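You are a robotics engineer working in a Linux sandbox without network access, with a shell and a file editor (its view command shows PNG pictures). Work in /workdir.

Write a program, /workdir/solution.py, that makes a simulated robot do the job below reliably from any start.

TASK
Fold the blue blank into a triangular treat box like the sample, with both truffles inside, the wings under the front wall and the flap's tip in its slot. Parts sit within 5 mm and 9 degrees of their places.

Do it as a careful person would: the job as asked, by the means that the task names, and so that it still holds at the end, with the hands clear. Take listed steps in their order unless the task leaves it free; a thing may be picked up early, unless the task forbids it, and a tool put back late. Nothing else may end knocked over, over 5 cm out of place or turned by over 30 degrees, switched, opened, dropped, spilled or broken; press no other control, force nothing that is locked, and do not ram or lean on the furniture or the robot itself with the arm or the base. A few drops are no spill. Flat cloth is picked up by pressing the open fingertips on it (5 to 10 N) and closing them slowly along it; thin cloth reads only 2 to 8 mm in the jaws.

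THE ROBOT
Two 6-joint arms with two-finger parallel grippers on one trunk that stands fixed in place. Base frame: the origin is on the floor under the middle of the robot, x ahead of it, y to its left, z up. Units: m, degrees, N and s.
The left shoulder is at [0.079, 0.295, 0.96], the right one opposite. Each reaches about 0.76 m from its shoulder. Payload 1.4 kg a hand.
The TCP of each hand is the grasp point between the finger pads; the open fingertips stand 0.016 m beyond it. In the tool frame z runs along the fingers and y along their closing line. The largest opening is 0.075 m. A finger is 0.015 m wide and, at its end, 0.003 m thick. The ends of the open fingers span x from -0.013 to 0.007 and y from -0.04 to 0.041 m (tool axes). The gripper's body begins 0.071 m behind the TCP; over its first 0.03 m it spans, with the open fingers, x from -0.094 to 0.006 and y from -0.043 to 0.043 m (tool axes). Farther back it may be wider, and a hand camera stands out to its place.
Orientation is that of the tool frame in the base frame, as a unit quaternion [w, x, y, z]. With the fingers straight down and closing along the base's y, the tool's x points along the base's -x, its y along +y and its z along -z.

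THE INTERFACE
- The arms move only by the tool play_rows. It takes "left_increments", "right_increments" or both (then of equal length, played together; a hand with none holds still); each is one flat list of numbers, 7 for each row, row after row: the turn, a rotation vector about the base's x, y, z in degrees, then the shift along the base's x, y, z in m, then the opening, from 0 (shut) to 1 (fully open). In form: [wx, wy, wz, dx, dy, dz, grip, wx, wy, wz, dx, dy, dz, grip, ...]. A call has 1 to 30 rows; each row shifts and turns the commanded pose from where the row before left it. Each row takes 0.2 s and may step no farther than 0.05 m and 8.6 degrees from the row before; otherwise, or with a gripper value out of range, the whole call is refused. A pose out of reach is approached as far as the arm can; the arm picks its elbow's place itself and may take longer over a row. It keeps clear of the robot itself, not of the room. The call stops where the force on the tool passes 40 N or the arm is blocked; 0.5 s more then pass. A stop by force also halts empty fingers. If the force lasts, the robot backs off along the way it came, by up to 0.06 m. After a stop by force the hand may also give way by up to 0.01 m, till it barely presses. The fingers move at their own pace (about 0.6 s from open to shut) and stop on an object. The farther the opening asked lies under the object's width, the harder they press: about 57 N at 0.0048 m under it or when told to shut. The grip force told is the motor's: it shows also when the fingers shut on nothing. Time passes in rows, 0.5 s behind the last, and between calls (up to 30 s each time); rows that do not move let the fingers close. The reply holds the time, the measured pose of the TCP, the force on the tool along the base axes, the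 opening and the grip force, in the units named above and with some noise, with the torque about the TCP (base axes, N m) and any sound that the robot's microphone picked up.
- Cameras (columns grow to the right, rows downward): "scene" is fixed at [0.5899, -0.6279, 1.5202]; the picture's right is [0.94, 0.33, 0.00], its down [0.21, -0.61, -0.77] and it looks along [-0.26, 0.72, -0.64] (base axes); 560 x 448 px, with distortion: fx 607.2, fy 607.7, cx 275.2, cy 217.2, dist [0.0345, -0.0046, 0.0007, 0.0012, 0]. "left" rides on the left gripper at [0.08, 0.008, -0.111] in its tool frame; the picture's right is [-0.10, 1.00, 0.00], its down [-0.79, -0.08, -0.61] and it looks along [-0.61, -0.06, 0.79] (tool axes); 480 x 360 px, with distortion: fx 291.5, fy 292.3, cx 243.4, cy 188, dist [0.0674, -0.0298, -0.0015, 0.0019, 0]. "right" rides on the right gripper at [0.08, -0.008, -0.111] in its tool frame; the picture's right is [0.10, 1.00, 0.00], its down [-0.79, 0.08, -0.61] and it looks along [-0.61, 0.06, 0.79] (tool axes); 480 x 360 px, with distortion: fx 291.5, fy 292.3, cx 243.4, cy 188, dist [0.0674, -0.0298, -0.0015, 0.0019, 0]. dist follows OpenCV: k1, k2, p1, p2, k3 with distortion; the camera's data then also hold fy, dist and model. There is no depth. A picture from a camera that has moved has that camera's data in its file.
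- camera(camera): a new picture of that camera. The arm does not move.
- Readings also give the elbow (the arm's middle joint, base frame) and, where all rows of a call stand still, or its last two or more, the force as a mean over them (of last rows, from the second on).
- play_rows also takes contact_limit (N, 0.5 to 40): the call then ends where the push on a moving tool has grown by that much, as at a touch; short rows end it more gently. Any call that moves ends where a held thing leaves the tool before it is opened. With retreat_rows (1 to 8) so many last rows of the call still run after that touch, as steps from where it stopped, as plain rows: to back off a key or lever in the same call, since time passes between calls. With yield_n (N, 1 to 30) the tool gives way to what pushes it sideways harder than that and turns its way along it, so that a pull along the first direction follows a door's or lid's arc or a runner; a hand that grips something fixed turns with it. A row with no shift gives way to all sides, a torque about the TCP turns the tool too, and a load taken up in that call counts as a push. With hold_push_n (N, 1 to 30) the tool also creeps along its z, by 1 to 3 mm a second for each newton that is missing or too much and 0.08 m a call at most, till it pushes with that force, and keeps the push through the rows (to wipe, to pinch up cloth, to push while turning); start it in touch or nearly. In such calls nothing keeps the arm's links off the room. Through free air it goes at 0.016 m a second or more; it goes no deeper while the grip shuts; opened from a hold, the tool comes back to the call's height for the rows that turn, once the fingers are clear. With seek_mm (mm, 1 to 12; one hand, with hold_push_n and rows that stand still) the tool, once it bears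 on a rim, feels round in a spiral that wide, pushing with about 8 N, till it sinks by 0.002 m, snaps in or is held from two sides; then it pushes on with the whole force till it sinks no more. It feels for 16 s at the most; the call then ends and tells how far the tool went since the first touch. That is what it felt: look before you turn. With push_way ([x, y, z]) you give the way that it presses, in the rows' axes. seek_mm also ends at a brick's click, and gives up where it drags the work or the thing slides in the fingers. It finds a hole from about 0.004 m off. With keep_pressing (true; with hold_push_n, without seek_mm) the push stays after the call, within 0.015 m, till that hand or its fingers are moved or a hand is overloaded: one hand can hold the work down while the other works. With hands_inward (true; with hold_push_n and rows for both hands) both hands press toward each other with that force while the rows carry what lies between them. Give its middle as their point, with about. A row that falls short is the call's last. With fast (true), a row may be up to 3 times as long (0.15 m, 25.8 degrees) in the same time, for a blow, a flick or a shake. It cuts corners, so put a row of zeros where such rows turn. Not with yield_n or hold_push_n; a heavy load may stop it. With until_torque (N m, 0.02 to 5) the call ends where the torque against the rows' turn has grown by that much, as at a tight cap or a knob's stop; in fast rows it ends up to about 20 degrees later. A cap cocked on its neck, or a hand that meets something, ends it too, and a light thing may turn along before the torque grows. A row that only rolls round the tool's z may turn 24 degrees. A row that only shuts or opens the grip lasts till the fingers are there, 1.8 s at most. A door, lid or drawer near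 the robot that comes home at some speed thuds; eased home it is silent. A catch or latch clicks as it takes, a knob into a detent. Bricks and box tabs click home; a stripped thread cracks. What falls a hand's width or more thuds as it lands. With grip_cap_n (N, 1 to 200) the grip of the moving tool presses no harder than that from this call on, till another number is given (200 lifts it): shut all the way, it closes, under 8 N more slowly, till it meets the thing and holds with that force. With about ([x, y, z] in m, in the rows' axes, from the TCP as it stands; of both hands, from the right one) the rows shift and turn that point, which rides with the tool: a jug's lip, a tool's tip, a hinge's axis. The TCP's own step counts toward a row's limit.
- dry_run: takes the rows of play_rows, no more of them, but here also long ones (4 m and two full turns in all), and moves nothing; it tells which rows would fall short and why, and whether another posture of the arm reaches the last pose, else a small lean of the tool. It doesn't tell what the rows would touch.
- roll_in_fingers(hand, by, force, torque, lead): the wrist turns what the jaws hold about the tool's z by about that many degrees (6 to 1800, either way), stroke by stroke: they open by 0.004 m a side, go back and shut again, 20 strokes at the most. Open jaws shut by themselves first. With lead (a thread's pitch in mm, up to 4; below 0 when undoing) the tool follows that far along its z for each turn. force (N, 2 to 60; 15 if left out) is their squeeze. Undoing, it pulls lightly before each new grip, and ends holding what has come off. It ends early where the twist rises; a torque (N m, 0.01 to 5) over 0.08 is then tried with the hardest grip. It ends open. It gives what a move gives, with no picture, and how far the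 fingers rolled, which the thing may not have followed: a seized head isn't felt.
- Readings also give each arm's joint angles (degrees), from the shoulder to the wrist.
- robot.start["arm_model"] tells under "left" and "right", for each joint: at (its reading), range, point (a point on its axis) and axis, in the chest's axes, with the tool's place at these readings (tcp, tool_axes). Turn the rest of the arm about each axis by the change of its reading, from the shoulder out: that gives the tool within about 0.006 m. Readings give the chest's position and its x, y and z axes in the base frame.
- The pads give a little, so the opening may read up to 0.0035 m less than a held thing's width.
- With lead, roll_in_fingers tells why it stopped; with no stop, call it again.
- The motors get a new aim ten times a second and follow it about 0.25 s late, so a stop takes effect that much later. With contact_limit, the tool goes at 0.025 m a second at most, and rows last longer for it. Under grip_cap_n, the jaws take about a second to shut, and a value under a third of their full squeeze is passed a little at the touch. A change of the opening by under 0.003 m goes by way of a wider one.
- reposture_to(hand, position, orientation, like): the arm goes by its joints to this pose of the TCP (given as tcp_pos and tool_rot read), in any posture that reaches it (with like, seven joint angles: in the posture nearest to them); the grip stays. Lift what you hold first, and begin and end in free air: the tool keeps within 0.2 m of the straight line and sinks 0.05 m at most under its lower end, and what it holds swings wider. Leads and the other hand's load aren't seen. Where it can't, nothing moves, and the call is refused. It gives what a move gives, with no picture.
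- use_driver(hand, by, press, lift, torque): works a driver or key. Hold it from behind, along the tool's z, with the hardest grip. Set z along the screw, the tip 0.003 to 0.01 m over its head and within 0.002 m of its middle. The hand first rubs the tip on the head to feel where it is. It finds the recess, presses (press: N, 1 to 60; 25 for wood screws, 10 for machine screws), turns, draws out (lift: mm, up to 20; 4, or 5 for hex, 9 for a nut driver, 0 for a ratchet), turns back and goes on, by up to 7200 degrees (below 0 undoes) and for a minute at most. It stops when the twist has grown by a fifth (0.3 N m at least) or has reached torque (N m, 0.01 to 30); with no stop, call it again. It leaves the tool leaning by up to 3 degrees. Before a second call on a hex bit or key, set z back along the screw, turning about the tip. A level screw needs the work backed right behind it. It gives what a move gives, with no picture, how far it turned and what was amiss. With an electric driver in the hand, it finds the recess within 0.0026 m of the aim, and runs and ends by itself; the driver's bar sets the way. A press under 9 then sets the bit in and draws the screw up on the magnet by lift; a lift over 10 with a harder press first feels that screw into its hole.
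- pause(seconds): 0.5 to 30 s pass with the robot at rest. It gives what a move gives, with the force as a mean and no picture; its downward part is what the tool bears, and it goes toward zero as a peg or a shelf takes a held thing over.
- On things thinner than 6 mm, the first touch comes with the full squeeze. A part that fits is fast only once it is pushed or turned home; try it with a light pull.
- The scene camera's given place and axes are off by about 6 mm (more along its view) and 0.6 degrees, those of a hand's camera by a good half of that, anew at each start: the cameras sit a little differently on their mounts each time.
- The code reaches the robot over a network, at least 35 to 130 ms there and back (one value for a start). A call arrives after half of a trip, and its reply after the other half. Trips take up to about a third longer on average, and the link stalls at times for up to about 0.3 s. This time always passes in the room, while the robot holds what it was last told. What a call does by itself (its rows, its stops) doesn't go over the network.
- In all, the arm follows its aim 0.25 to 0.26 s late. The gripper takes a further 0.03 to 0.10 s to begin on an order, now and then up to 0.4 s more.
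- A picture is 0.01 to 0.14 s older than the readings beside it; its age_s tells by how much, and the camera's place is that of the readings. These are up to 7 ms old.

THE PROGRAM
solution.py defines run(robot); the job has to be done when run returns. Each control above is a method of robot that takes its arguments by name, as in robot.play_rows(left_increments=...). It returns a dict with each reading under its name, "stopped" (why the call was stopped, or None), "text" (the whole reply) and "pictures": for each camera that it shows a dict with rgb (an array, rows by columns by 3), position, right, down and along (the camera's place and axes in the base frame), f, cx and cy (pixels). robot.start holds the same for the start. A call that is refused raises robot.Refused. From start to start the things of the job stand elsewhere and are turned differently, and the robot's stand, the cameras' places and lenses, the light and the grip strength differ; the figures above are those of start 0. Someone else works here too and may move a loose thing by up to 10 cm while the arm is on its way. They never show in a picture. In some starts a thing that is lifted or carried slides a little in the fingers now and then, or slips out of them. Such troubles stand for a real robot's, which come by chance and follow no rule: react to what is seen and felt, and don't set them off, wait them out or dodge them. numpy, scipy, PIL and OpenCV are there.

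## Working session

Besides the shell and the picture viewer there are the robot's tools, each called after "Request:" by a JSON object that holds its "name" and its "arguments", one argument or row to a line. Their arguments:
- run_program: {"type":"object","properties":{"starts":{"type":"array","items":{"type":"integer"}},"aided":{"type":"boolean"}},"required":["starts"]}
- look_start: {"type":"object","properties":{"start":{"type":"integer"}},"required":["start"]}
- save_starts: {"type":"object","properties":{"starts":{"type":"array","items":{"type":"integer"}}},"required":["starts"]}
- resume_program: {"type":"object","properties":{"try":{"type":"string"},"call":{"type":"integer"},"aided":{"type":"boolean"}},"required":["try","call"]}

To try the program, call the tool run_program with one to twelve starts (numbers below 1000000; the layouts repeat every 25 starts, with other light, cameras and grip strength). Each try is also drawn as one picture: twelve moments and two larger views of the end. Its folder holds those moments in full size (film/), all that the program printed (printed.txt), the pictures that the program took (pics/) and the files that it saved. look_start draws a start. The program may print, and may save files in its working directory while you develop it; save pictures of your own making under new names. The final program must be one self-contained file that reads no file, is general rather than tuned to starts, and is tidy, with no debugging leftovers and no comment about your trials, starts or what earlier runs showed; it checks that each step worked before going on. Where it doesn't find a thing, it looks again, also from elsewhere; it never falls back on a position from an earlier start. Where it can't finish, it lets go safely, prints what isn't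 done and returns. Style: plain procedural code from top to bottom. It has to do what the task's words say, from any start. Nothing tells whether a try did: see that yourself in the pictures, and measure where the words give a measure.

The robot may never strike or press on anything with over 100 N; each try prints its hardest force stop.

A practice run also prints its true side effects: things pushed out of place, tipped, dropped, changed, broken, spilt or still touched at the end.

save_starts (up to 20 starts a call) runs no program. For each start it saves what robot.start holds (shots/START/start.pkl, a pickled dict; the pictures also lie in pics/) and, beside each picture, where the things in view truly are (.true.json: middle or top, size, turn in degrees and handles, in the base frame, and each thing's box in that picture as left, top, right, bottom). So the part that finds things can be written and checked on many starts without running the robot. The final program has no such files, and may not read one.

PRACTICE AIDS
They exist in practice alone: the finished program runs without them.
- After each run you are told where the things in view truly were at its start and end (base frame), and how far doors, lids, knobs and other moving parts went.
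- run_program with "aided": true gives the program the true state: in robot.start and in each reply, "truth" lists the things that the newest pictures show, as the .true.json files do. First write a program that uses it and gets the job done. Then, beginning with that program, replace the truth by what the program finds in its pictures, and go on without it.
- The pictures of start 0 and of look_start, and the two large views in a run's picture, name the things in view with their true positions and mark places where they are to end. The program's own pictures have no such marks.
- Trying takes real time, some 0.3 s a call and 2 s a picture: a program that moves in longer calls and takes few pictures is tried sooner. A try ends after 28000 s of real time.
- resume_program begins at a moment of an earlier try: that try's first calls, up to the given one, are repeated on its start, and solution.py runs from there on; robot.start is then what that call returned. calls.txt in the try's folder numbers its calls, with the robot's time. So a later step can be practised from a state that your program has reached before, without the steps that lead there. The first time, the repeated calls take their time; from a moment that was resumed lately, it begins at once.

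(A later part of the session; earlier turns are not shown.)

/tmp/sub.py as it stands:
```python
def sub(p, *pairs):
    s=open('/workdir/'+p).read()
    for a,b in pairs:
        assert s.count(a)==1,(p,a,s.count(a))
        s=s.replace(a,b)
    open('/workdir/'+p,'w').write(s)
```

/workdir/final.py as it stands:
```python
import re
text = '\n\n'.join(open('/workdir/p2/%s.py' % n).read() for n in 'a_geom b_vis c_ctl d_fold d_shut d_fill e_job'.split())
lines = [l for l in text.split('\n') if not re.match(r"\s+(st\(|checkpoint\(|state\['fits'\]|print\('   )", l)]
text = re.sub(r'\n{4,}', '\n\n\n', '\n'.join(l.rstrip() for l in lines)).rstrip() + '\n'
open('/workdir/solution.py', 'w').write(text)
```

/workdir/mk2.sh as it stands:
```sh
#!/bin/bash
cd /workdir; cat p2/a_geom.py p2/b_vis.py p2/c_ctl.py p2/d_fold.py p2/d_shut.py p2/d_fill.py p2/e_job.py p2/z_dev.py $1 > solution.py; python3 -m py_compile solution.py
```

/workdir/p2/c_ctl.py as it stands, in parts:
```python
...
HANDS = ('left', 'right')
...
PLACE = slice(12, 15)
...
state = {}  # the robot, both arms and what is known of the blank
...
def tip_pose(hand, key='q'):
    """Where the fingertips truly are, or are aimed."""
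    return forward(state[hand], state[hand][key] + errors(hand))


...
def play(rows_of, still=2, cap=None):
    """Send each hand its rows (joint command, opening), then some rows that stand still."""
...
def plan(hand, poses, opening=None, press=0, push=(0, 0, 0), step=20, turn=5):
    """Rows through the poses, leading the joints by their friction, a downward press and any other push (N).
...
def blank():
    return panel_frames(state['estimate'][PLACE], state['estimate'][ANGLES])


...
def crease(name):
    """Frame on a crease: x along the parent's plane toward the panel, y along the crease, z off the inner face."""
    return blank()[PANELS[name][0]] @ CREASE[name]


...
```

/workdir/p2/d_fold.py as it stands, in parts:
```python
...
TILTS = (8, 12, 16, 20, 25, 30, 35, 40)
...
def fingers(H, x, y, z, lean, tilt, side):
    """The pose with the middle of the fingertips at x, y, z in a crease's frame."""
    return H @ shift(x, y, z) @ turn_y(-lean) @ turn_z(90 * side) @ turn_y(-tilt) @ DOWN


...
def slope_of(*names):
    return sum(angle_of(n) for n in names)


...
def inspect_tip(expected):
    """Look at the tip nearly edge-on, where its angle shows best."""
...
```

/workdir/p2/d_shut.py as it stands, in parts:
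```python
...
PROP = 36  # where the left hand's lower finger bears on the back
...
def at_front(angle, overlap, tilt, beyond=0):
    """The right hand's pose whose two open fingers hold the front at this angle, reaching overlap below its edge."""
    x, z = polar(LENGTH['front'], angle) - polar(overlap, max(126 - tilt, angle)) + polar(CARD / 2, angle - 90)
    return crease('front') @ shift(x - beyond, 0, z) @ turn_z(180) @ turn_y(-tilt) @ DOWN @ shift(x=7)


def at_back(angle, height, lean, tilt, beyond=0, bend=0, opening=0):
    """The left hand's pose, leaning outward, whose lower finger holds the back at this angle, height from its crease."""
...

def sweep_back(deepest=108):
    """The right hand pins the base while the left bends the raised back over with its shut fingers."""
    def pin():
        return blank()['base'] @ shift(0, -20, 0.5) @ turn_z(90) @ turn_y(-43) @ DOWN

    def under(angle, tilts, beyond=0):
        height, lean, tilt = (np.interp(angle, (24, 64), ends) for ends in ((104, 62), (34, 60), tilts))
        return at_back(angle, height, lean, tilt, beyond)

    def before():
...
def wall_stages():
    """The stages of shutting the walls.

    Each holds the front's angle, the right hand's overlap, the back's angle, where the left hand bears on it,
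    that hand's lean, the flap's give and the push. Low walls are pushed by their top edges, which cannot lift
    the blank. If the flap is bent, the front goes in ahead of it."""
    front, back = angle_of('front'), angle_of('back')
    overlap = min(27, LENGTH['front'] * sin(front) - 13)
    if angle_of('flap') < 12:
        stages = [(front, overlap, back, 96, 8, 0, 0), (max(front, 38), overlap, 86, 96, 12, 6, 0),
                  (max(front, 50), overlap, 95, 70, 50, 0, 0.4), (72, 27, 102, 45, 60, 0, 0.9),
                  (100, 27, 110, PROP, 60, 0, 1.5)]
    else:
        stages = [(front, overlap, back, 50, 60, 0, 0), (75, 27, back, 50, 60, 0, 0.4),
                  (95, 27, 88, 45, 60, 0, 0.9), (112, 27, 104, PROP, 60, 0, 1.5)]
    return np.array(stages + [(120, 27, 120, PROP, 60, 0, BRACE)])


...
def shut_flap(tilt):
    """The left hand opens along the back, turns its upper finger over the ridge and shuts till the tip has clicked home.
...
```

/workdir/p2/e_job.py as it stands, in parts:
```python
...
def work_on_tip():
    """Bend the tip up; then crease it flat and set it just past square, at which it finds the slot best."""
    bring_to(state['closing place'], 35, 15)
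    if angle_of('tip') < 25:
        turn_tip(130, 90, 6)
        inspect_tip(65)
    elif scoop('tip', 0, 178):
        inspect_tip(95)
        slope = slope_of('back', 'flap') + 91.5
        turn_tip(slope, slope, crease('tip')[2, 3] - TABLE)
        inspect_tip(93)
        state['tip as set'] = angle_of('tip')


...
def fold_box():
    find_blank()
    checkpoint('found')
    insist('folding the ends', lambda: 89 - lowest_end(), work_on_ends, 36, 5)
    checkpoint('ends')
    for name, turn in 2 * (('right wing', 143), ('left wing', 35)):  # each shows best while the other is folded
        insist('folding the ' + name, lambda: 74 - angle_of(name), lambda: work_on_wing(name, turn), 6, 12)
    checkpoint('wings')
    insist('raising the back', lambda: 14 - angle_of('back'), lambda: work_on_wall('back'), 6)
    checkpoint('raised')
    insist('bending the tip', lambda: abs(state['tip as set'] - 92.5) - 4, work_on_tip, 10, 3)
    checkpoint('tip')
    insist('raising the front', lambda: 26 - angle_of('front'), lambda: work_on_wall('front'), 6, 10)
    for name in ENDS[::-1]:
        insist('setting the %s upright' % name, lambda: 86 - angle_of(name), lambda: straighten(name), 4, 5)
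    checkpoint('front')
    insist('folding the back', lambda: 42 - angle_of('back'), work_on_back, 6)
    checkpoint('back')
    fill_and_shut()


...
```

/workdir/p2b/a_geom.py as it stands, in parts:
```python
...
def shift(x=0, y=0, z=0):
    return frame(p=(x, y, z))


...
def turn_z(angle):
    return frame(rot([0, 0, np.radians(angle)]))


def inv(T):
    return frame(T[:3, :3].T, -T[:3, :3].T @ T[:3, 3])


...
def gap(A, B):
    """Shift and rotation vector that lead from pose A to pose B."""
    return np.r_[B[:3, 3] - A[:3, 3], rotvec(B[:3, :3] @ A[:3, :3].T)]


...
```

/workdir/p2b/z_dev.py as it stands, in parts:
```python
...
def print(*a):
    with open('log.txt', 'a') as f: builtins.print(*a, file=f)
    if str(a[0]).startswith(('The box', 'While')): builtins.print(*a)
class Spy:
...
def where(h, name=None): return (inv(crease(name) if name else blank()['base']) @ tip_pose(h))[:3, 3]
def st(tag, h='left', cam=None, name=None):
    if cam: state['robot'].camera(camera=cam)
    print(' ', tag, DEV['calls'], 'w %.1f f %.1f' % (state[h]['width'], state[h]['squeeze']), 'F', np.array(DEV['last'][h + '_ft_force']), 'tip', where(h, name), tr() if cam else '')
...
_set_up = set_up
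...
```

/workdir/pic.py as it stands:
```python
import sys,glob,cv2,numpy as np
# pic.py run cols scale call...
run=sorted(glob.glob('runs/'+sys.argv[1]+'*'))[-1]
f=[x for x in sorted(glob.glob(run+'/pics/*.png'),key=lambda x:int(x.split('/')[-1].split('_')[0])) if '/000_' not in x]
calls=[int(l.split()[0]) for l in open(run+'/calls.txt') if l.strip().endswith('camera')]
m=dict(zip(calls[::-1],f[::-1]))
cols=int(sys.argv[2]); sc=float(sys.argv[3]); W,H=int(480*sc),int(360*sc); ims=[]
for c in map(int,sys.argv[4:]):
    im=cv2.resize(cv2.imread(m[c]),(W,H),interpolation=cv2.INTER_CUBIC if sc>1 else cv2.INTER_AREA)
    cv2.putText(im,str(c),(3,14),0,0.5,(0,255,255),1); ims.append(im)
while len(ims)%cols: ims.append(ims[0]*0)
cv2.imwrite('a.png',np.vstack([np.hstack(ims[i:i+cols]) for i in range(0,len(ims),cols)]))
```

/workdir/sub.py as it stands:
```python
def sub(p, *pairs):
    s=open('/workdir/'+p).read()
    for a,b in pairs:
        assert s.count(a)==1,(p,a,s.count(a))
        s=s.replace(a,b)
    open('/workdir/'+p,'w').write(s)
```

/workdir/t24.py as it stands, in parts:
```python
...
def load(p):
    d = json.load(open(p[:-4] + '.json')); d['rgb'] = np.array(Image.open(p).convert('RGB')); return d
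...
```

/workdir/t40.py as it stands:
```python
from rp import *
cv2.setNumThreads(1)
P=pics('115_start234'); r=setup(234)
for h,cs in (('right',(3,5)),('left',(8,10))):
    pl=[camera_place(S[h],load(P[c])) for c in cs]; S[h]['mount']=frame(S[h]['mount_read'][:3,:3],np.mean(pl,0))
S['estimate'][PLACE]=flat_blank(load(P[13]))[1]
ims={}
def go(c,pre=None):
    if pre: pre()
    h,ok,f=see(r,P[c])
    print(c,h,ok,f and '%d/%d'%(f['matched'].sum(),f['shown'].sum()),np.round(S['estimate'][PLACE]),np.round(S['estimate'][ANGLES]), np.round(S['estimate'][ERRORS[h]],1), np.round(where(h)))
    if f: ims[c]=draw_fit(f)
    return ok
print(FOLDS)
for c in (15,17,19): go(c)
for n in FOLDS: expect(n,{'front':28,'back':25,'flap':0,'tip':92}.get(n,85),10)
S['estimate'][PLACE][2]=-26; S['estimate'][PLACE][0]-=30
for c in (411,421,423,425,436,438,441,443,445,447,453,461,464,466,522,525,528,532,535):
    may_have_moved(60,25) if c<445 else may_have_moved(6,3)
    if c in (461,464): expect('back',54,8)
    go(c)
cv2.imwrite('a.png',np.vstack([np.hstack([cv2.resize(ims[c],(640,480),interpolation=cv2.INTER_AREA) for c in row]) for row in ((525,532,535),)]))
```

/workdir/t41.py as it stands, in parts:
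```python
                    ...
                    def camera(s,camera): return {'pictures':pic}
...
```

```bash
cd /workdir && cp -r p2 p2_bak24 && cat >> t40.py <<'E'
import pickle
pickle.dump({k:v for k,v in S.items() if k!='robot'},open('s234.pkl','wb'))
E
python3 t40.py >/dev/null && cat > e42.py <<'E'
def set_up(robot):
    class Start:
        start = {**pickle.load(open('/workdir/shots/234/start.pkl', 'rb')), **robot.start}
        Refused = robot.Refused
        def __getattr__(s, n): return getattr(robot, n)
    _set_up(Spy(Start()))
    saved = pickle.load(open('/workdir/s234.pkl', 'rb'))
    for k in ('estimate', 'covariance', 'doubt'): state[k] = saved[k]
    for h in HANDS:
        for k in ('mount', 'seen', 'midblue'): state[h][k] = saved[h][k]
        for k in saved[h]: state[h].setdefault(k, saved[h][k])
    state['left']['opening'] = 0; state['left']['empty squeeze'] = 45
    state['inside'] = [np.array([-15., -5, 12]), np.array([15., -5, 12])]
    state['home'] = state['estimate'][PLACE][:2].copy(); state['closing place'] = np.array([*state['home'], -26])
def push_only(stages, tilt, slant):
    across, risen = blank()['base'][:3, 1], 0
    for first, last in zip(stages, stages[1:]):
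        rows = {hand: [] for hand in HANDS}
        for front, overlap, *back, bend, push in np.linspace(first, last, 7)[1:]:
            rows['right'] += plan('right', [at_front(front, overlap + risen, slant)], push=push * across, step=30, turn=8)
            rows['left'] += plan('left', [at_back(*back, tilt, bend=bend)], push=-push * across, step=30, turn=8)
        play(rows, still=0)
        risen = np.clip(tip_pose('right')[2, 3] - tip_pose('right', 'aim')[2, 3], 0, 15)
        state['robot'].camera(camera='left')
        st('pushed L %s R aim %s' % (where('left', 'back'), (inv(crease('front')) @ tip_pose('right', 'aim'))[:3, 3]), 'right', cam='right', name='front')
def fold_box():
    stages = wall_stages()
    tilt = min(TILTS, key=lambda t: np.linalg.norm(gap(tip_pose('left'), at_back(*stages[0, 2:5], t, -10))[3:]))
    print('tilt', tilt, 'L off', gap(tip_pose('left'), at_back(*stages[0, 2:5], tilt, -10)) * [1, 1, 1, 57, 57, 57], 'R off', gap(tip_pose('right'), at_front(*stages[0, :2], 42, -8)) * [1, 1, 1, 57, 57, 57])
    st('start', 'left', cam='left', name='back'); st('start', 'right', cam='right', name='front'); state['robot'].camera(camera='scene')
    push_only(stages, tilt, 42)
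    state['robot'].camera(camera='scene')
def clear_hands(hands): pass
E
./mk2.sh e42.py
```

```text
(no output)
```

Request:
{"name": "resume_program", "arguments": {
  "try": "115_start234",
  "call": 545,
  "aided": true
}}

```text
start 234: the program ran to its end; ended at 1004 s after 19 calls; force stops 0; side effects: wedge front is still touched; wedge back is still touched; picture: runs/117_start234/film.png
truly, at the start (base frame, m): blue box blank middle [0.522, 0.007, 0.751], turned 32.0 degrees; gold truffle middle [0.514, -0.209, 0.764], turned -79.0 degrees; gold truffle middle [0.53, -0.276, 0.764], turned -43.0 degrees; finished sample box middle [0.545, 0.324, 0.782], turned -102.0 degrees; blue box blank tip middle [0.44, 0.139, 0.751], turned to 0.0 degrees (shut 90.0, open 0.0); blue box blank flap middle [0.457, 0.113, 0.751], turned to 0.0 degrees (shut 120.0, open 0.0); ruler middle [0.52, -0.63, 0.751], turned -10.0 degrees
truly, at the end (base frame, m): blue box blank middle [0.475, -0.002, 0.751], turned -33.0 degrees; gold truffle middle [0.464, -0.007, 0.761], turned -113.0 degrees; blue box blank front middle [0.466, -0.017, 0.78], turned to 120.4 degrees (shut 120.0, open 0.0); blue box blank back middle [0.484, 0.011, 0.782], turned to 120.5 degrees (shut 120.0, open 0.0); blue box blank flap middle [0.469, -0.011, 0.827], turned to 1.2 degrees (shut 120.0, open 0.0); blue box blank tip middle [0.46, -0.026, 0.847], turned to 97.5 degrees (shut 90.0, open 0.0); blue box blank left end middle [0.434, 0.025, 0.77], turned to 92.0 degrees (shut 90.0, open 0.0); truffle dish middle [0.519, -0.238, 0.754], turned -79.0 degrees; base of the mint box middle [0.773, 0.043, 0.774], turned to -0.0 degrees (shut 0.0, open 19.0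); right side of the mint box middle [0.777, 0.008, 0.766], turned to 0.0 degrees (shut 0.0, open 19.0); front of the mint box middle [0.796, 0.021, 0.78], turned to -0.0 degrees (shut 0.0, open 19.0); right back gusset of the mint box middle [0.793, -0.002, 0.75], turned to -0.1 degrees (shut 0.0, open 90.0); lid flap of the mint box middle [0.809, 0.016, 0.77], turned to -0.0 degrees (shut 0.0, open 130.0); taped front base flap of the blue box middle [0.799, 0.111, 0.77], turned to 0.1 degrees (shut 90.0, open 0.0); back base flap of the blue box middle [0.799, 0.144, 0.754], turned to -0.1 degrees (shut 90.0, open 0.0); left back gusset of the mint box middle [0.822, 0.046, 0.75], turned to 0.1 degrees (shut 0.0, open -90.0)
truly, parts that move: blue box blank tip turns from 90 (shut) to 0 (open) degrees: 0 at the start, 0 to 172 on the way, 97.5 at the end; blue box blank flap turns from 120 (shut) to 0 (open) degrees: 0 at the start, -2.7 to 6.2 on the way, 1.2 at the end; blue box blank left wing turns from 90 (shut) to 0 (open) degrees: 0 at the start, -9.2 to 154.8 on the way, 79.5 at the end; blue box blank left end turns from 90 (shut) to 0 (open) degrees: 0 at the start, 0 to 167.4 on the way, 92 at the end; blue box blank front turns from 120 (shut) to 0 (open) degrees: 0 at the start, 0 to 120.4 on the way, 120.4 at the end; strip of glue dots on the roll turns from 45 (shut) to -60 (open) degrees: -0 at the start, -0 to -0 on the way, -0 at the end; blue box blank right wing turns from 90 (shut) to 0 (open) degrees: 0 at the start, -4.3 to 155.7 on the way, 82.6 at the end; blue box blank right end turns from 90 (shut) to 0 (open) degrees: 0 at the start, 0 to 166.3 on the way, 90.8 at the end
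The box is shut with both truffles inside.
```

```bash
cd /workdir; cat runs/117_start234/log.txt | cut -c1-250; python3 pic.py 117_start234 4 0.8 $(grep camera runs/117_start234/calls.txt | awk '$1>545{print $1}' | sed -n '1p;2p;4p;5p;6p;7p;8p;9p')
```

```text
tilt 20 L off [ 1.   0.9 -0.1 -0.1 -0.6  0.2] R off [ 0.4 -1.3  0.7  0.2  0.2 -0.1]
  start 1 w 0.0 f 38.2 F [-5.7  1.8 -0.2] tip [87.6  0.4 72. ] T 465 5 -33 front=21 back=52 flap=-1 tip=98 Rend=91 Lend=92 Rwing=83 Lwing=69
  start 2 w 74.7 f 0.0 F [-0.3 -0.8 -1. ] tip [74.5 -1.   7. ] T 465 5 -33 
  pushed L [ 5.9 -1.3 92.7] R aim [58.  -0.  24.6] 6 w 74.7 f 0.1 F [-0.8 -1.4 -4.8] tip [51.8  6.3 26.7] T 475 13 -32 t1 front=32 back=93 flap=1
  pushed L [-4.   0.6 64.9] R aim [48.  -0.  32.8] 9 w 74.7 f 0.1 F [-0.2 -1.2 -4. ] tip [39.9  5.4 35.5] T 481 16 -33 t1 front=39 back=112
  pushed L [-9.  -4.7 59.2] R aim [23.8 -0.  30.3] 12 w 74.7 f 0.0 F [-5.  -5.   3.8] tip [15.8  6.3 37.7] T 489 20 -32 front=58 back=120
  pushed L [-16.2  -4.2  48.9] R aim [ 0.1 -0.  28.4] 15 w 74.7 f 0.1 F [-5.  -3.4  1. ] tip [-14.8   8.3  39.4] T 483 9 -33 front=101 Lwing=80
  pushed L [-27.2  -3.4  44.7] R aim [-9.2 -0.  21.7] 18 w 74.7 f 0.0 F [-7.9 -7.   2.7] tip [-15.    5.5  30.4] T 475 -2 -33 front=120
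The box is shut with both truffles inside.
```

View /workdir/a.png

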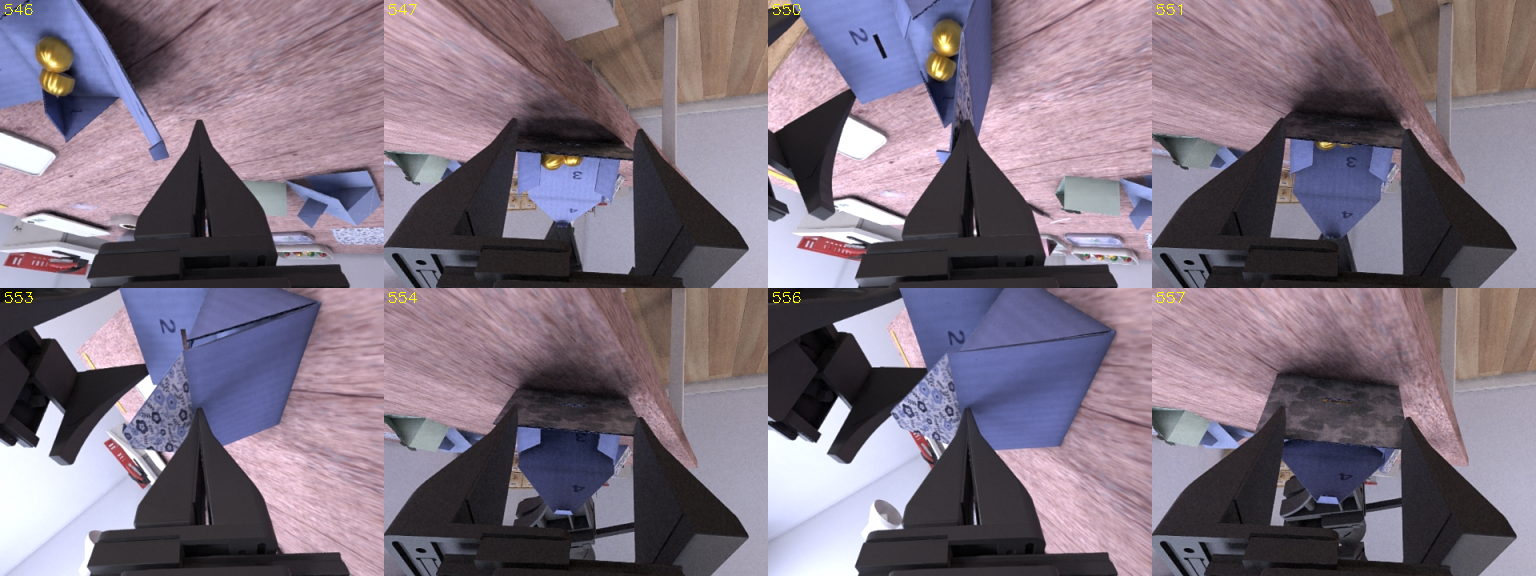

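```bash
cd /workdir && python3 - <<'E'
from sub import sub
sub('p2/d_shut.py',
('''def sweep_back(deepest=108):
    """The right hand pins the base while the left bends the raised back over with its shut fingers."""''',
'''def sweep_back(deepest=103):
    """The right hand pins the base while the left bends the raised back over, until the tip nears the right hand."""'''),
("shift(0, -20, 0.5) @ turn_z(90)", "shift(0, -23, 0.5) @ turn_z(90)"),
('''        stages = [(front, overlap, back, 96, 8, 0, 0), (max(front, 38), overlap, 86, 96, 12, 6, 0),
                  (max(front, 50), overlap, 95, 70, 50, 0, 0.4), (72, 27, 102, 45, 60, 0, 0.9),
''','''        stages = [(front, overlap, back, 96, 8, 0, 0), (max(front, 38), max(overlap, 20), 86, 96, 12, 6, 0),
                  (max(front, 50), max(overlap, 24), 95, 70, 50, 0, 0.4), (72, 27, 102, 45, 60, 0, 0.9),
'''))
sub('p2/e_job.py',
("slope_of('back', 'flap') + 91.5", "slope_of('back', 'flap') + 94"),
("inspect_tip(93)", "inspect_tip(94)"),
("abs(state['tip as set'] - 92.5) - 4", "abs(state['tip as set'] - 94) - 4"))
sub('e42.py',("""    push_only(stages, tilt, 42)
    state['robot'].camera(camera='scene')
""","""    push_only(stages, tilt, 42)
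"""),("        state['robot'].camera(camera='left')\n",""),("st('start', 'left', cam='left', name='back'); st('start', 'right', cam='right', name='front'); state['robot'].camera(camera='scene')","pass"))
E
./mk2.sh e42.py
```

```text
(no output)
```

Request:
{"name": "resume_program", "arguments": {
  "try": "115_start234",
  "call": 545,
  "aided": true
}}

```text
start 234: the program ran to its end; ended at 1002 s after 10 calls; force stops 0; side effects: wedge front is still touched; wedge back is still touched; wedge flap is still touched; picture: runs/118_start234/film.png
truly, at the start (base frame, m): blue box blank middle [0.522, 0.007, 0.751], turned 32.0 degrees; gold truffle middle [0.514, -0.209, 0.764], turned -79.0 degrees; gold truffle middle [0.53, -0.276, 0.764], turned -43.0 degrees; finished sample box middle [0.545, 0.324, 0.782], turned -102.0 degrees; blue box blank tip middle [0.44, 0.139, 0.751], turned to 0.0 degrees (shut 90.0, open 0.0); blue box blank flap middle [0.457, 0.113, 0.751], turned to 0.0 degrees (shut 120.0, open 0.0); ruler middle [0.52, -0.63, 0.751], turned -10.0 degrees
truly, at the end (base frame, m): blue box blank middle [0.48, 0.001, 0.751], turned -33.0 degrees; gold truffle middle [0.473, 0.0, 0.761], turned -114.0 degrees; gold truffle middle [0.489, -0.023, 0.761], turned 84.0 degrees; blue box blank front middle [0.47, -0.014, 0.78], turned to 120.4 degrees (shut 120.0, open 0.0); blue box blank back middle [0.489, 0.015, 0.782], turned to 120.5 degrees (shut 120.0, open 0.0); blue box blank flap middle [0.474, -0.007, 0.828], turned to -2.1 degrees (shut 120.0, open 0.0); blue box blank tip middle [0.465, -0.021, 0.849], turned to 97.6 degrees (shut 90.0, open 0.0); blue box blank right wing middle [0.503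, -0.035, 0.778], turned to 89.4 degrees (shut 90.0, open 0.0); blue box blank left end middle [0.439, 0.028, 0.77], turned to 92.2 degrees (shut 90.0, open 0.0); blue box blank right end middle [0.521, -0.026, 0.77], turned to 90.7 degrees (shut 90.0, open 0.0); truffle dish middle [0.519, -0.238, 0.754], turned -79.0 degrees; base of the mint box middle [0.773, 0.043, 0.774], turned to -0.0 degrees (shut 0.0, open 19.0); right side of the mint box middle [0.777, 0.008, 0.766], turned to 0.0 degrees (shut 0.0, open 19.0); front of the mint box middle [0.796, 0.021, 0.78], turned to -0.0 degrees (shut 0.0, open 19.0); right back gusset of the mint box middle [0.793, -0.002, 0.75], turned to -0.1 degrees (shut 0.0, open 90.0); lid flap of the mint box middle [0.809, 0.016, 0.77], turned to -0.0 degrees (shut 0.0, open 130.0)
truly, parts that move: blue box blank tip turns from 90 (shut) to 0 (open) degrees: 0 at the start, 0 to 97.6 on the way, 97.6 at the end; blue box blank flap turns from 120 (shut) to 0 (open) degrees: 0 at the start, -2.1 to 1.6 on the way, -2.1 at the end; blue box blank front turns from 120 (shut) to 0 (open) degrees: 20.9 at the start, 20.9 to 120.4 on the way, 120.4 at the end; blue box blank back turns from 120 (shut) to 0 (open) degrees: 52.2 at the start, 52.2 to 120.6 on the way, 120.5 at the end; blue box blank left wing turns from 90 (shut) to 0 (open) degrees: 69.2 at the start, 69.2 to 77.8 on the way, 77.8 at the end; blue box blank right wing turns from 90 (shut) to 0 (open) degrees: 82.6 at the start, 82.6 to 89.4 on the way, 89.4 at the end; blue box blank left end turns from 90 (shut) to 0 (open) degrees: 92.4 at the start, 92.2 to 92.4 on the way, 92.2 at the end; blue box blank right end turns from 90 (shut) to 0 (open) degrees: 90.8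 at the start, 90.7 to 90.8 on the way, 90.7 at the end
The box is shut with both truffles inside.
```

```bash
cd /workdir; cat $(ls -d runs/*_start234 | tail -1)/log.txt | cut -c1-250; python3 final.py; awk 'length>125' solution.py | wc -l; grep -n "DEV\|checkpoint\|st(\|truth\|print(" solution.py | grep -v "cost(\|insist(\|list(\|rest(" | cut -c1-140; wc -l solution.py
```

```text
tilt 20 L off [ 1.   0.9 -0.1 -0.1 -0.6  0.2] R off [ 0.4 -1.3  0.7  0.2  0.2 -0.1]
  pushed L [ 7.  -1.6 92.9] R aim [57.2 -0.  16.7] 2 w 74.7 f 0.0 F [-4.8 -2.9  1.2] tip [50.3  6.5 21.8] T 478 14 -33 t2 front=31 back=93 flap=2 tip=98 Rend=91 Lend=92 Rwing=83 Lwing=69
  pushed L [-3.5  0.7 64.8] R aim [46.4 -0.  18. ] 4 w 74.7 f 0.1 F [-4.8 -4.4  0.9] tip [37.9  6.9 24.1] T 486 22 -32 t1 front=33 back=117
  pushed L [-8.4 -6.2 65.1] R aim [23.5 -0.  26.8] 6 w 74.7 f 0.3 F [-7.4 -7.5  4.5] tip [23.9  9.7 31. ] T 496 25 -34 t6 front=45 back=121
  pushed L [-17.8  -4.9  50.8] R aim [-0.4 -0.  31.7] 8 w 74.7 f 0.3 F [-5.1 -5.1  1.8] tip [-11.3   7.   40.5] T 484 7 -33 front=98 Lwing=78
  pushed L [-23.7  -4.3  47.4] R aim [-10.2  -0.   23.5] 10 w 75.0 f 0.7 F [-6.2 -6.8  2. ] tip [-23.8   7.3  36.4] T 480 1 -33 front=120 flap=-2 Rwing=89
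The box is shut with both truffles inside.
0
1566:            print('%s: %s' % (what, trouble))
1799:            print('putting the truffle back: %s' % trouble)
1806:        print('The box is shut with both truffles inside.')
1808:        print('The box is not finished; %d of 2 truffles are inside. Stopped while %s: %s.'
1811 solution.py
```

```bash
cd /workdir && python3 - <<'E'
from sub import sub
sub('p2/d_shut.py',("max(overlap, 20)","max(overlap, 16)"),("max(overlap, 24)","max(overlap, 18)"))
E
./mk2.sh e42.py; for r in runs/098_* runs/103_*; do echo -n "${r:5}: "; awk '/CHECKPOINT tip/{f=1} /CHECKPOINT front/{f=0} f&&/tipped/{printf "%s%s%s%s ", $2,$3,$4,$5} f{if (match($0,/front=[0-9]+/)) printf "%s ", substr($0,RSTART+6,RLENGTH-6)}' $r/log.txt; grep -h "pushed L" $r/log.txt | head -4 | sed -E 's/.* T [0-9]+ -?[0-9]+ -?[0-9]+ //; s/(flap|tip|.end|.wing)=-?[0-9]+//g; s/front=/f/; s/back=/b/' | tr -s ' \n' ' '; echo; done
```

```text
098_start138: (66,-16,-10,-1) 66 32 b87 t3 f47 b99 f62 b120 f87 
098_start139: (66,0,35,1) 66 32 t1 b88 t2 f49 b99 f59 b120 f88 
098_start140: (66,0,35,1) 66 32 f56 b76 f77 b120 f95 f120 
098_start141: (66,-8,35,1) 64 31 t1 b86 f40 b100 f62 b121 f86 
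098_start142: (66,0,35,1) 65 31 t1 f33 b87 t3 f43 b101 f60 b123 f85 b124 
098_start143: (58,-8,35,1) 58 28 b86 t1 f38 b99 f53 b120 f83 
098_start144: (58,-16,35,1) 57 27 b85 t3 f38 b98 f49 b120 f79 
098_start145: (66,-16,-10,-1) 66 31 t1 f34 b85 t1 f47 b96 f57 b120 f86 
098_start146: (66,0,35,1) 65 31 f31 b85 t2 f42 b96 f55 b120 f86 
098_start147: (66,0,35,1) 66 31 f33 b85 t1 f45 b95 f56 b120 f85 
103_start148: (66,0,35,1) 67 32 f34 b86 t3 f45 b99 f63 b120 f90 
103_start149: (66,-8,35,1) 64 30 f34 b86 t2 f46 b100 f63 b120 f87 
103_start150: (66,0,35,1) 66 32 b86 t1 f47 b96 f57 b121 f85 
103_start151: (66,-16,35,1) 64 31 b82 t1 f40 b95 f55 b121 f86 
103_start152: (66,-16,-10,-1) 67 32 t3 f33 b85 t4 f48 b96 f57 b120 f83 
103_start153: (66,-8,35,1) 65 31 t3 b87 t1 f40 b102 f61 b120 f89 
103_start154: (66,-8,45,1) 66 32 b85 t3 f42 b95 f56 b120 f84 
103_start155: (66,0,35,1) 66 32 f34 b85 t3 f45 b94 f60 b116 f83 b120 
103_start156: (66,-8,35,1) 63 30 f58 b79 f80 b114 f96 b120 f119 
103_start157: (66,-16,35,1) 65 31 b87 t2 f43 b101 f62 b121 f87 
```

Request:
{"name": "resume_program", "arguments": {
  "try": "115_start234",
  "call": 545,
  "aided": true
}}

```text
start 234: the program ran to its end; ended at 1003 s after 10 calls; force stops 0; side effects: wedge back is still touched; wedge flap is still touched; wedge front is still touched; picture: runs/119_start234/film.png
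truly, at the start (base frame, m): blue box blank middle [0.522, 0.007, 0.751], turned 32.0 degrees; gold truffle middle [0.514, -0.209, 0.764], turned -79.0 degrees; gold truffle middle [0.53, -0.276, 0.764], turned -43.0 degrees; finished sample box middle [0.545, 0.324, 0.782], turned -102.0 degrees; blue box blank tip middle [0.44, 0.139, 0.751], turned to 0.0 degrees (shut 90.0, open 0.0); blue box blank flap middle [0.457, 0.113, 0.751], turned to 0.0 degrees (shut 120.0, open 0.0); ruler middle [0.52, -0.63, 0.751], turned -10.0 degrees
truly, at the end (base frame, m): blue box blank middle [0.497, 0.027, 0.767], turned -32.0 degrees; gold truffle middle [0.491, 0.026, 0.777], turned -113.0 degrees; gold truffle middle [0.487, 0.005, 0.769], turned 166.0 degrees; blue box blank front middle [0.478, -0.005, 0.784], turned to 107.4 degrees (shut 120.0, open 0.0); blue box blank back middle [0.497, 0.026, 0.803], turned to 120.6 degrees (shut 120.0, open 0.0); blue box blank flap middle [0.473, -0.013, 0.829], turned to 0.2 degrees (shut 120.0, open 0.0); blue box blank tip middle [0.46, -0.034, 0.839], turned to 97.6 degrees (shut 90.0, open 0.0); blue box blank right wing middle [0.515, -0.019, 0.783], turned to 82.7 degrees (shut 90.0, open 0.0); blue box blank left end middle [0.451, 0.045, 0.784], turned to 92.4 degrees (shut 90.0, open 0.0); blue box blank right end middle [0.535, -0.007, 0.784], turned to 90.8 degrees (shut 90.0, open 0.0); truffle dish middle [0.519, -0.238, 0.754], turned -79.0 degrees; base of the mint box middle [0.773, 0.043, 0.774], turned to -0.0 degrees (shut 0.0, open 19.0); right side of the mint box middle [0.777, 0.008, 0.766], turned to 0.0 degrees (shut 0.0, open 19.0); front of the mint box middle [0.796, 0.021, 0.78], turned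 to -0.0 degrees (shut 0.0, open 19.0); right back gusset of the mint box middle [0.793, -0.002, 0.75], turned to -0.1 degrees (shut 0.0, open 90.0); right front gusset of the mint box middle [0.797, -0.005, 0.767], turned to 0.0 degrees (shut 0.0, open -90.0)
truly, parts that move: blue box blank tip turns from 90 (shut) to 0 (open) degrees: 0 at the start, 0 to 97.6 on the way, 97.6 at the end; blue box blank flap turns from 120 (shut) to 0 (open) degrees: 0 at the start, -1.3 to 1.5 on the way, 0.2 at the end; blue box blank front turns from 120 (shut) to 0 (open) degrees: 20.9 at the start, 20.9 to 107.4 on the way, 107.4 at the end; blue box blank back turns from 120 (shut) to 0 (open) degrees: 52.2 at the start, 52.2 to 120.6 on the way, 120.6 at the end; blue box blank left wing turns from 90 (shut) to 0 (open) degrees: 69.2 at the start, 69.2 to 75.5 on the way, 75.5 at the end; blue box blank right wing turns from 90 (shut) to 0 (open) degrees: 82.6 at the start, 82.6 to 82.7 on the way, 82.7 at the end; blue box blank left end turns from 90 (shut) to 0 (open) degrees: 92.4 at the start, 92.4 to 92.4 on the way, 92.4 at the end; blue box blank right end turns from 90 (shut) to 0 (open) degrees: 90.8 at the start, 90.8 to 90.8 on the way, 90.8 at the end
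The box is shut with both truffles inside.
```

```bash
cd /workdir; cat $(ls -d runs/*_start234 | tail -1)/log.txt | cut -c1-250; python3 final.py
```

```text
tilt 20 L off [ 1.   0.9 -0.1 -0.1 -0.6  0.2] R off [ 0.4 -1.3  0.7  0.2  0.2 -0.1]
  pushed L [ 6.1 -1.1 92.5] R aim [57.6 -0.  20.7] 2 w 74.7 f 0.0 F [-0.8 -0.9 -4.6] tip [51.7  6.9 24. ] T 477 13 -33 t1 front=31 back=93 flap=2 tip=98 Rend=91 Lend=92 Rwing=83 Lwing=69
  pushed L [-4.1  0.2 66.3] R aim [47.3 -0.  25.8] 4 w 74.7 f 0.1 F [-4.7 -4.3  0.9] tip [39.   6.3 31.1] T 484 18 -32 front=38 back=113
  pushed L [-7.  -6.6 64.4] R aim [23.5 -0.  27.6] 6 w 74.7 f 0.3 F [-8.  -7.8  5.4] tip [22.5  8.  34.2] T 494 25 -33 t3 front=46 back=121
  pushed L [-17.8  -8.8  69.9] R aim [-0.  -0.  29.3] 8 w 74.7 f 0.0 F [-5.4 -5.1  2.2] tip [-16.8  10.4  43.9] T 499 29 -33 t19 front=94 Lwing=76
  pushed L [-30.1  -8.6  69.9] R aim [-7.4 -0.  18.6] 10 w 74.7 f 0.4 F [-3.4 -5.7  2.9] tip [-21.5  11.9  33.8] T 497 27 -32 t29 front=107 flap=0
The box is shut with both truffles inside.
```

```bash
cd /workdir && python3 - <<'E'
from sub import sub
sub('p2/d_shut.py',('''        stages = [(front, overlap, back, 96, 8, 0, 0), (max(front, 38), max(overlap, 16), 86, 96, 12, 6, 0),
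                  (max(front, 50), max(overlap, 18), 95, 70, 50, 0, 0.4), (72, 27, 102, 45, 60, 0, 0.9),
                  (100, 27, 110, PROP, 60, 0, 1.5)]
''','''        stages = [(front, overlap, back, 96, 8, 0, 0), (max(front, 31), overlap, 86, 96, 12, 6, 0),
                  (max(front, 40), overlap, 92, 56, 56, 0, 0.2), (max(front, 57), overlap, 96, 46, 60, 0, 0.5),
                  (74, 27, 102, 42, 60, 0, 0.9), (100, 27, 110, PROP, 60, 0, 1.5)]
'''))
E
./mk2.sh e42.py
```

```text
(no output)
```

Request:
{"name": "resume_program", "arguments": {
  "try": "115_start234",
  "call": 545,
  "aided": true
}}

```text
start 234: the program ran to its end; ended at 1005 s after 12 calls; force stops 0; side effects: wedge front is still touched; wedge back is still touched; wedge flap is still touched; picture: runs/120_start234/film.png
truly, at the start (base frame, m): blue box blank middle [0.522, 0.007, 0.751], turned 32.0 degrees; gold truffle middle [0.514, -0.209, 0.764], turned -79.0 degrees; gold truffle middle [0.53, -0.276, 0.764], turned -43.0 degrees; finished sample box middle [0.545, 0.324, 0.782], turned -102.0 degrees; blue box blank tip middle [0.44, 0.139, 0.751], turned to 0.0 degrees (shut 90.0, open 0.0); blue box blank flap middle [0.457, 0.113, 0.751], turned to 0.0 degrees (shut 120.0, open 0.0); ruler middle [0.52, -0.63, 0.751], turned -10.0 degrees
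truly, at the end (base frame, m): blue box blank middle [0.479, 0.0, 0.751], turned -33.0 degrees; gold truffle middle [0.47, -0.002, 0.761], turned -113.0 degrees; gold truffle middle [0.488, -0.023, 0.761], turned 88.0 degrees; blue box blank front middle [0.47, -0.015, 0.78], turned to 120.4 degrees (shut 120.0, open 0.0); blue box blank back middle [0.488, 0.014, 0.782], turned to 120.5 degrees (shut 120.0, open 0.0); blue box blank flap middle [0.474, -0.008, 0.827], turned to 0.3 degrees (shut 120.0, open 0.0); blue box blank tip middle [0.464, -0.023, 0.848], turned to 97.5 degrees (shut 90.0, open 0.0); blue box blank right wing middle [0.503, -0.035, 0.778], turned to 89.8 degrees (shut 90.0, open 0.0); blue box blank left end middle [0.438, 0.028, 0.77], turned to 91.9 degrees (shut 90.0, open 0.0); blue box blank right end middle [0.521, -0.026, 0.77], turned to 90.8 degrees (shut 90.0, open 0.0); truffle dish middle [0.519, -0.238, 0.754], turned -79.0 degrees; base of the mint box middle [0.773, 0.043, 0.774], turned to -0.0 degrees (shut 0.0, open 19.0); right side of the mint box middle [0.777, 0.008, 0.766], turned to 0.0 degrees (shut 0.0, open 19.0); front of the mint box middle [0.796, 0.021, 0.78], turned to -0.0 degrees (shut 0.0, open 19.0); right back gusset of the mint box middle [0.793, -0.002, 0.75], turned to -0.1 degrees (shut 0.0, open 90.0); taped front base flap of the blue box middle [0.799, 0.111, 0.77], turned to 0.1 degrees (shut 90.0, open 0.0)
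truly, parts that move: blue box blank tip turns from 90 (shut) to 0 (open) degrees: 0 at the start, 0 to 97.6 on the way, 97.5 at the end; blue box blank flap turns from 120 (shut) to 0 (open) degrees: 0 at the start, -1.3 to 1.4 on the way, 0.3 at the end; blue box blank front turns from 120 (shut) to 0 (open) degrees: 20.9 at the start, 20.9 to 120.4 on the way, 120.4 at the end; blue box blank back turns from 120 (shut) to 0 (open) degrees: 52.2 at the start, 52.2 to 120.5 on the way, 120.5 at the end; blue box blank left wing turns from 90 (shut) to 0 (open) degrees: 69.2 at the start, 69.2 to 69.2 on the way, 69.2 at the end; blue box blank right wing turns from 90 (shut) to 0 (open) degrees: 82.6 at the start, 82.6 to 89.8 on the way, 89.8 at the end; blue box blank left end turns from 90 (shut) to 0 (open) degrees: 92.4 at the start, 91.9 to 92.4 on the way, 91.9 at the end; blue box blank right end turns from 90 (shut) to 0 (open) degrees: 90.8 at the start, 90.8 to 90.8 on the way, 90.8 at the end
The box is shut with both truffles inside.
```

```bash
cd /workdir; cat $(ls -d runs/*_start234 | tail -1)/log.txt | cut -c1-250; python3 final.py; grep -h "pushed L" runs/103_start15[0135]/log.txt | cut -c1-170 | sed -E 's/w [0-9. ]+f [0-9.]+ F \[[^]]*\]//' | head -20
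```

```text
tilt 20 L off [ 1.   0.9 -0.1 -0.1 -0.6  0.2] R off [ 0.4 -1.3  0.7  0.2  0.2 -0.1]
  pushed L [ 7.  -2.5 93.1] R aim [62.6 -0.  17.7] 2 w 74.7 f 0.0 F [-0.9 -0.9 -4.5] tip [55.9  6.4 21. ] T 477 10 -32 t2 front=29 back=90 flap=1 tip=98 Rend=91 Lend=92 Rwing=83 Lwing=69
  pushed L [ 1.1 -0.5 52.2] R aim [56.2 -0.  23.2] 4 w 74.7 f 0.1 F [-0.9 -2.3 -4.4] tip [49.5  5.  25.8] T 481 12 -32 t3 front=34 back=106
  pushed L [-7.2  1.8 50. ] R aim [41.3 -0.  37.4] 6 w 74.7 f 0.1 F [-1.4 -1.8 -3.4] tip [32.   5.9 42.2] T 483 16 -32 front=49 back=120
  pushed L [-6.3 -4.5 45.6] R aim [21.3 -0.  28.8] 8 w 74.7 f 0.0 F [-5.1 -5.1  2.7] tip [13.9  6.5 36.5] T 489 14 -33 front=66
  pushed L [-15.8  -3.2  44.7] R aim [ 0.2 -0.  28.2] 10 w 74.7 f 0.1 F [-5.1 -5.2  0.6] tip [-11.    6.8  38.5] T 483 6 -33 front=100
  pushed L [-19.9  -3.1  39.8] R aim [-9.5 -0.  22.3] 12 w 74.7 f 1.0 F [-7.8 -7.4  4.1] tip [-22.    7.2  33.8] T 479 0 -33 front=120 Rwing=90
The box is shut with both truffles inside.
  pushed L [14.  -0.5 94.6] [ 8.9  0.  96.2] R [56.9 -0.  13.8] 481  tip [59.2  3.7 13.8] T 465 171 -19 back=86 flap=2
  pushed L [ 3.7 -0.5 66.7] [-3.6  0.  69.9] R [47.1 -0.  24. ] 483  tip [46.   2.6 28. ] T 464 174 -18 t1 front=47 back=96
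  pushed L [-5.8 -2.1 54.1] [-7.7  0.  44.4] R [23.7 -0.  29. ] 485  tip [20.6  4.3 37. ] T 470 188 -18 front=57 back=121
  pushed L [-11.8  -0.8  51.1] [-11.1   0.   34.3] R [ 0.2 -0.  27.9] 487  tip [-5.6  4.4 36.1] T 467 183 -18 front=85
  pushed L [-19.6  -0.6  50.2] [-17.4   0.   31.6] R [-10.6  -0.   24.1] 489  tip [-16.4   2.9  34.4] T 464 175 -19 front=109 Rwing=83
  pushed L [14.6 -1.2 91.5] [ 8.9  0.  96.2] R [57.  -0.  15.1] 611  tip [68.4 -2.   5.5] T 489 85 -27 back=82 flap=1
  pushed L [ 1.4  0.4 60.9] [-3.6  0.  69.9] R [47.2 -0.  25.5] 613  tip [56.2 -3.2 17.6] T 489 91 -26 t1 front=40 back=95
  pushed L [-6.  -1.7 43.9] [-7.7  0.  44.4] R [24.1 -0.  32.9] 615  tip [28.9  0.5 31.9] T 499 101 -26 front=55 back=121
  pushed L [-11.1  -4.8  43.2] [-11.1   0.   34.3] R [-1.2 -0.  35.8] 617  tip [-2.2  1.1 38.3] T 499 98 -26 front=86
  pushed L [-19.   -3.9  39.2] [-17.4   0.   31.6] R [-13.4  -0.   29. ] 619  tip [-11.9  -1.2  29.1] T 494 89 -26 front=113 Rwing=86 Lwing
  pushed L [ 7.2  5.2 89.4] [ 8.9  0.  96.2] R [56.9 -0.  13.8] 510  tip [60.8 -1.3  9. ] T 468 98 -27 t3 back=87 flap=2
  pushed L [-0.9  4.6 61.7] [-3.6  0.  69.9] R [47.1 -0.  24.2] 512  tip [49.5 -1.5 20.1] T 470 102 -27 t1 front=40 back=102
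  pushed L [-9.3  1.1 50. ] [-7.7  0.  44.4] R [24.1 -0.  32.9] 514  tip [20.9  0.3 37. ] T 476 109 -27 front=61 back=120
  pushed L [-14.2   0.7  45.4] [-11.1   0.   34.3] R [-0.5 -0.  31.8] 516  tip [-3.  -1.5 33.5] T 473 103 -27 front=89
  pushed L [-21.4   1.4  40.7] [-17.4   0.   31.6] R [-13.8  -0.   29.7] 518  tip [-20.4  -1.4  35.2] T 468 95 -27 front=120 Rwing=89 Lwing
  pushed L [ 10.5  -4.3 101.8] [ 8.9  0.  96.2] R [56.8 -0.  13.4] 493  tip [62.9  1.3  7.2] T 450 138 -26 front=34 back=85 flap=2
  pushed L [-0.1 -3.8 77. ] [-3.6 -0.  69.9] R [47.1 -0.  23.8] 495  tip [52.3  0.3 17.7] T 450 142 -26 t3 front=45 back=94
  pushed L [-6.8 -5.6 54.6] [-7.7  0.  44.4] R [24.1 -0.  32.9] 497  tip [24.5  2.6 34.2] T 457 151 -26 front=60 back=116
  pushed L [-9.4 -6.8 52.5] [-11.1   0.   34.3] R [-0.9 -0.  34.5] 499  tip [-6.4  3.  40.5] T 459 155 -26 front=83 back=120
  pushed L [-20.4  -6.7  48.3] [-17.4   0.   31.6] R [-11.6  -0.   26. ] 501  tip [-17.1   2.3  32.7] T 453 143 -26 front=114 Rwing=86 Lwin
```

```bash
cd /workdir && python3 - <<'E'
from sub import sub
sub('p2/d_shut.py',('''(max(front, 57), overlap, 96, 46, 60, 0, 0.5),
''','''(max(front, 57), max(overlap, 16), 96, 46, 60, 0, 0.5),
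'''),('''    the blank. If the flap is bent, the front goes in ahead of it."""''','''    the blank. The left hand is low before the push grows, or it would roll the box over.
    If the flap is bent, the front goes in ahead of it."""'''))
sub('e42.py',("""    push_only(stages, tilt, 42)
""","""    push_only(stages, tilt, 42)
    shut_flap(tilt)
"""))
E
./mk2.sh e42.py
```

```text
(no output)
```

Request:
{"name": "resume_program", "arguments": {
  "try": "115_start234",
  "call": 545,
  "aided": true
}}

```text
start 234: the program ran to its end; ended at 1021 s after 25 calls; force stops 0; side effects: none; picture: runs/121_start234/film.png
truly, at the start (base frame, m): blue box blank middle [0.522, 0.007, 0.751], turned 32.0 degrees; gold truffle middle [0.514, -0.209, 0.764], turned -79.0 degrees; gold truffle middle [0.53, -0.276, 0.764], turned -43.0 degrees; finished sample box middle [0.545, 0.324, 0.782], turned -102.0 degrees; blue box blank tip middle [0.44, 0.139, 0.751], turned to 0.0 degrees (shut 90.0, open 0.0); blue box blank flap middle [0.457, 0.113, 0.751], turned to 0.0 degrees (shut 120.0, open 0.0); ruler middle [0.52, -0.63, 0.751], turned -10.0 degrees
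truly, at the end (base frame, m): blue box blank middle [0.484, 0.004, 0.751], turned -36.0 degrees; gold truffle middle [0.48, 0.008, 0.761], turned -114.0 degrees; gold truffle middle [0.493, -0.014, 0.761], turned 98.0 degrees; blue box blank flap middle [0.478, -0.004, 0.798], turned to 120.5 degrees (shut 120.0, open 0.0); blue box blank front middle [0.473, -0.011, 0.78], turned to 120.0 degrees (shut 120.0, open 0.0); blue box blank tip middle [0.473, -0.011, 0.773], turned to 97.5 degrees (shut 90.0, open 0.0); blue box blank right wing middle [0.506, -0.033, 0.778], turned to 88.6 degrees (shut 90.0, open 0.0); blue box blank back middle [0.494, 0.018, 0.782], turned to 120.5 degrees (shut 120.0, open 0.0); blue box blank left end middle [0.444, 0.033, 0.77], turned to 91.6 degrees (shut 90.0, open 0.0); blue box blank right end middle [0.525, -0.025, 0.77], turned to 90.7 degrees (shut 90.0, open 0.0); truffle dish middle [0.519, -0.238, 0.754], turned -79.0 degrees; finished sample box middle [0.545, 0.324, 0.782], turned -102.0 degrees; base of the mint box middle [0.773, 0.043, 0.774], turned to -0.0 degrees (shut 0.0, open 19.0); right side of the mint box middle [0.777, 0.008, 0.766], turned to 0.0 degrees (shut 0.0, open 19.0); front of the mint box middle [0.796, 0.021, 0.78], turned to -0.0 degrees (shut 0.0, open 19.0); right back gusset of the mint box middle [0.793, -0.002, 0.75], turned to -0.1 degrees (shut 0.0, open 90.0)
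truly, parts that move: blue box blank tip turns from 90 (shut) to 0 (open) degrees: 0 at the start, 0 to 97.6 on the way, 97.5 at the end; blue box blank flap turns from 120 (shut) to 0 (open) degrees: 0 at the start, -2.6 to 120.5 on the way, 120.5 at the end; blue box blank front turns from 120 (shut) to 0 (open) degrees: 20.9 at the start, 20.9 to 120.4 on the way, 120 at the end; blue box blank back turns from 120 (shut) to 0 (open) degrees: 52.2 at the start, 52.2 to 120.6 on the way, 120.5 at the end; blue box blank left wing turns from 90 (shut) to 0 (open) degrees: 69.2 at the start, 69.2 to 73.7 on the way, 73.7 at the end; blue box blank right wing turns from 90 (shut) to 0 (open) degrees: 82.6 at the start, 82.6 to 89.4 on the way, 88.6 at the end; blue box blank left end turns from 90 (shut) to 0 (open) degrees: 92.4 at the start, 91.6 to 92.4 on the way, 91.6 at the end; blue box blank right end turns from 90 (shut) to 0 (open) degrees: 90.8 at the start, 90.7 to 90.8 on the way, 90.7 at the end
The box is shut with both truffles inside.
```

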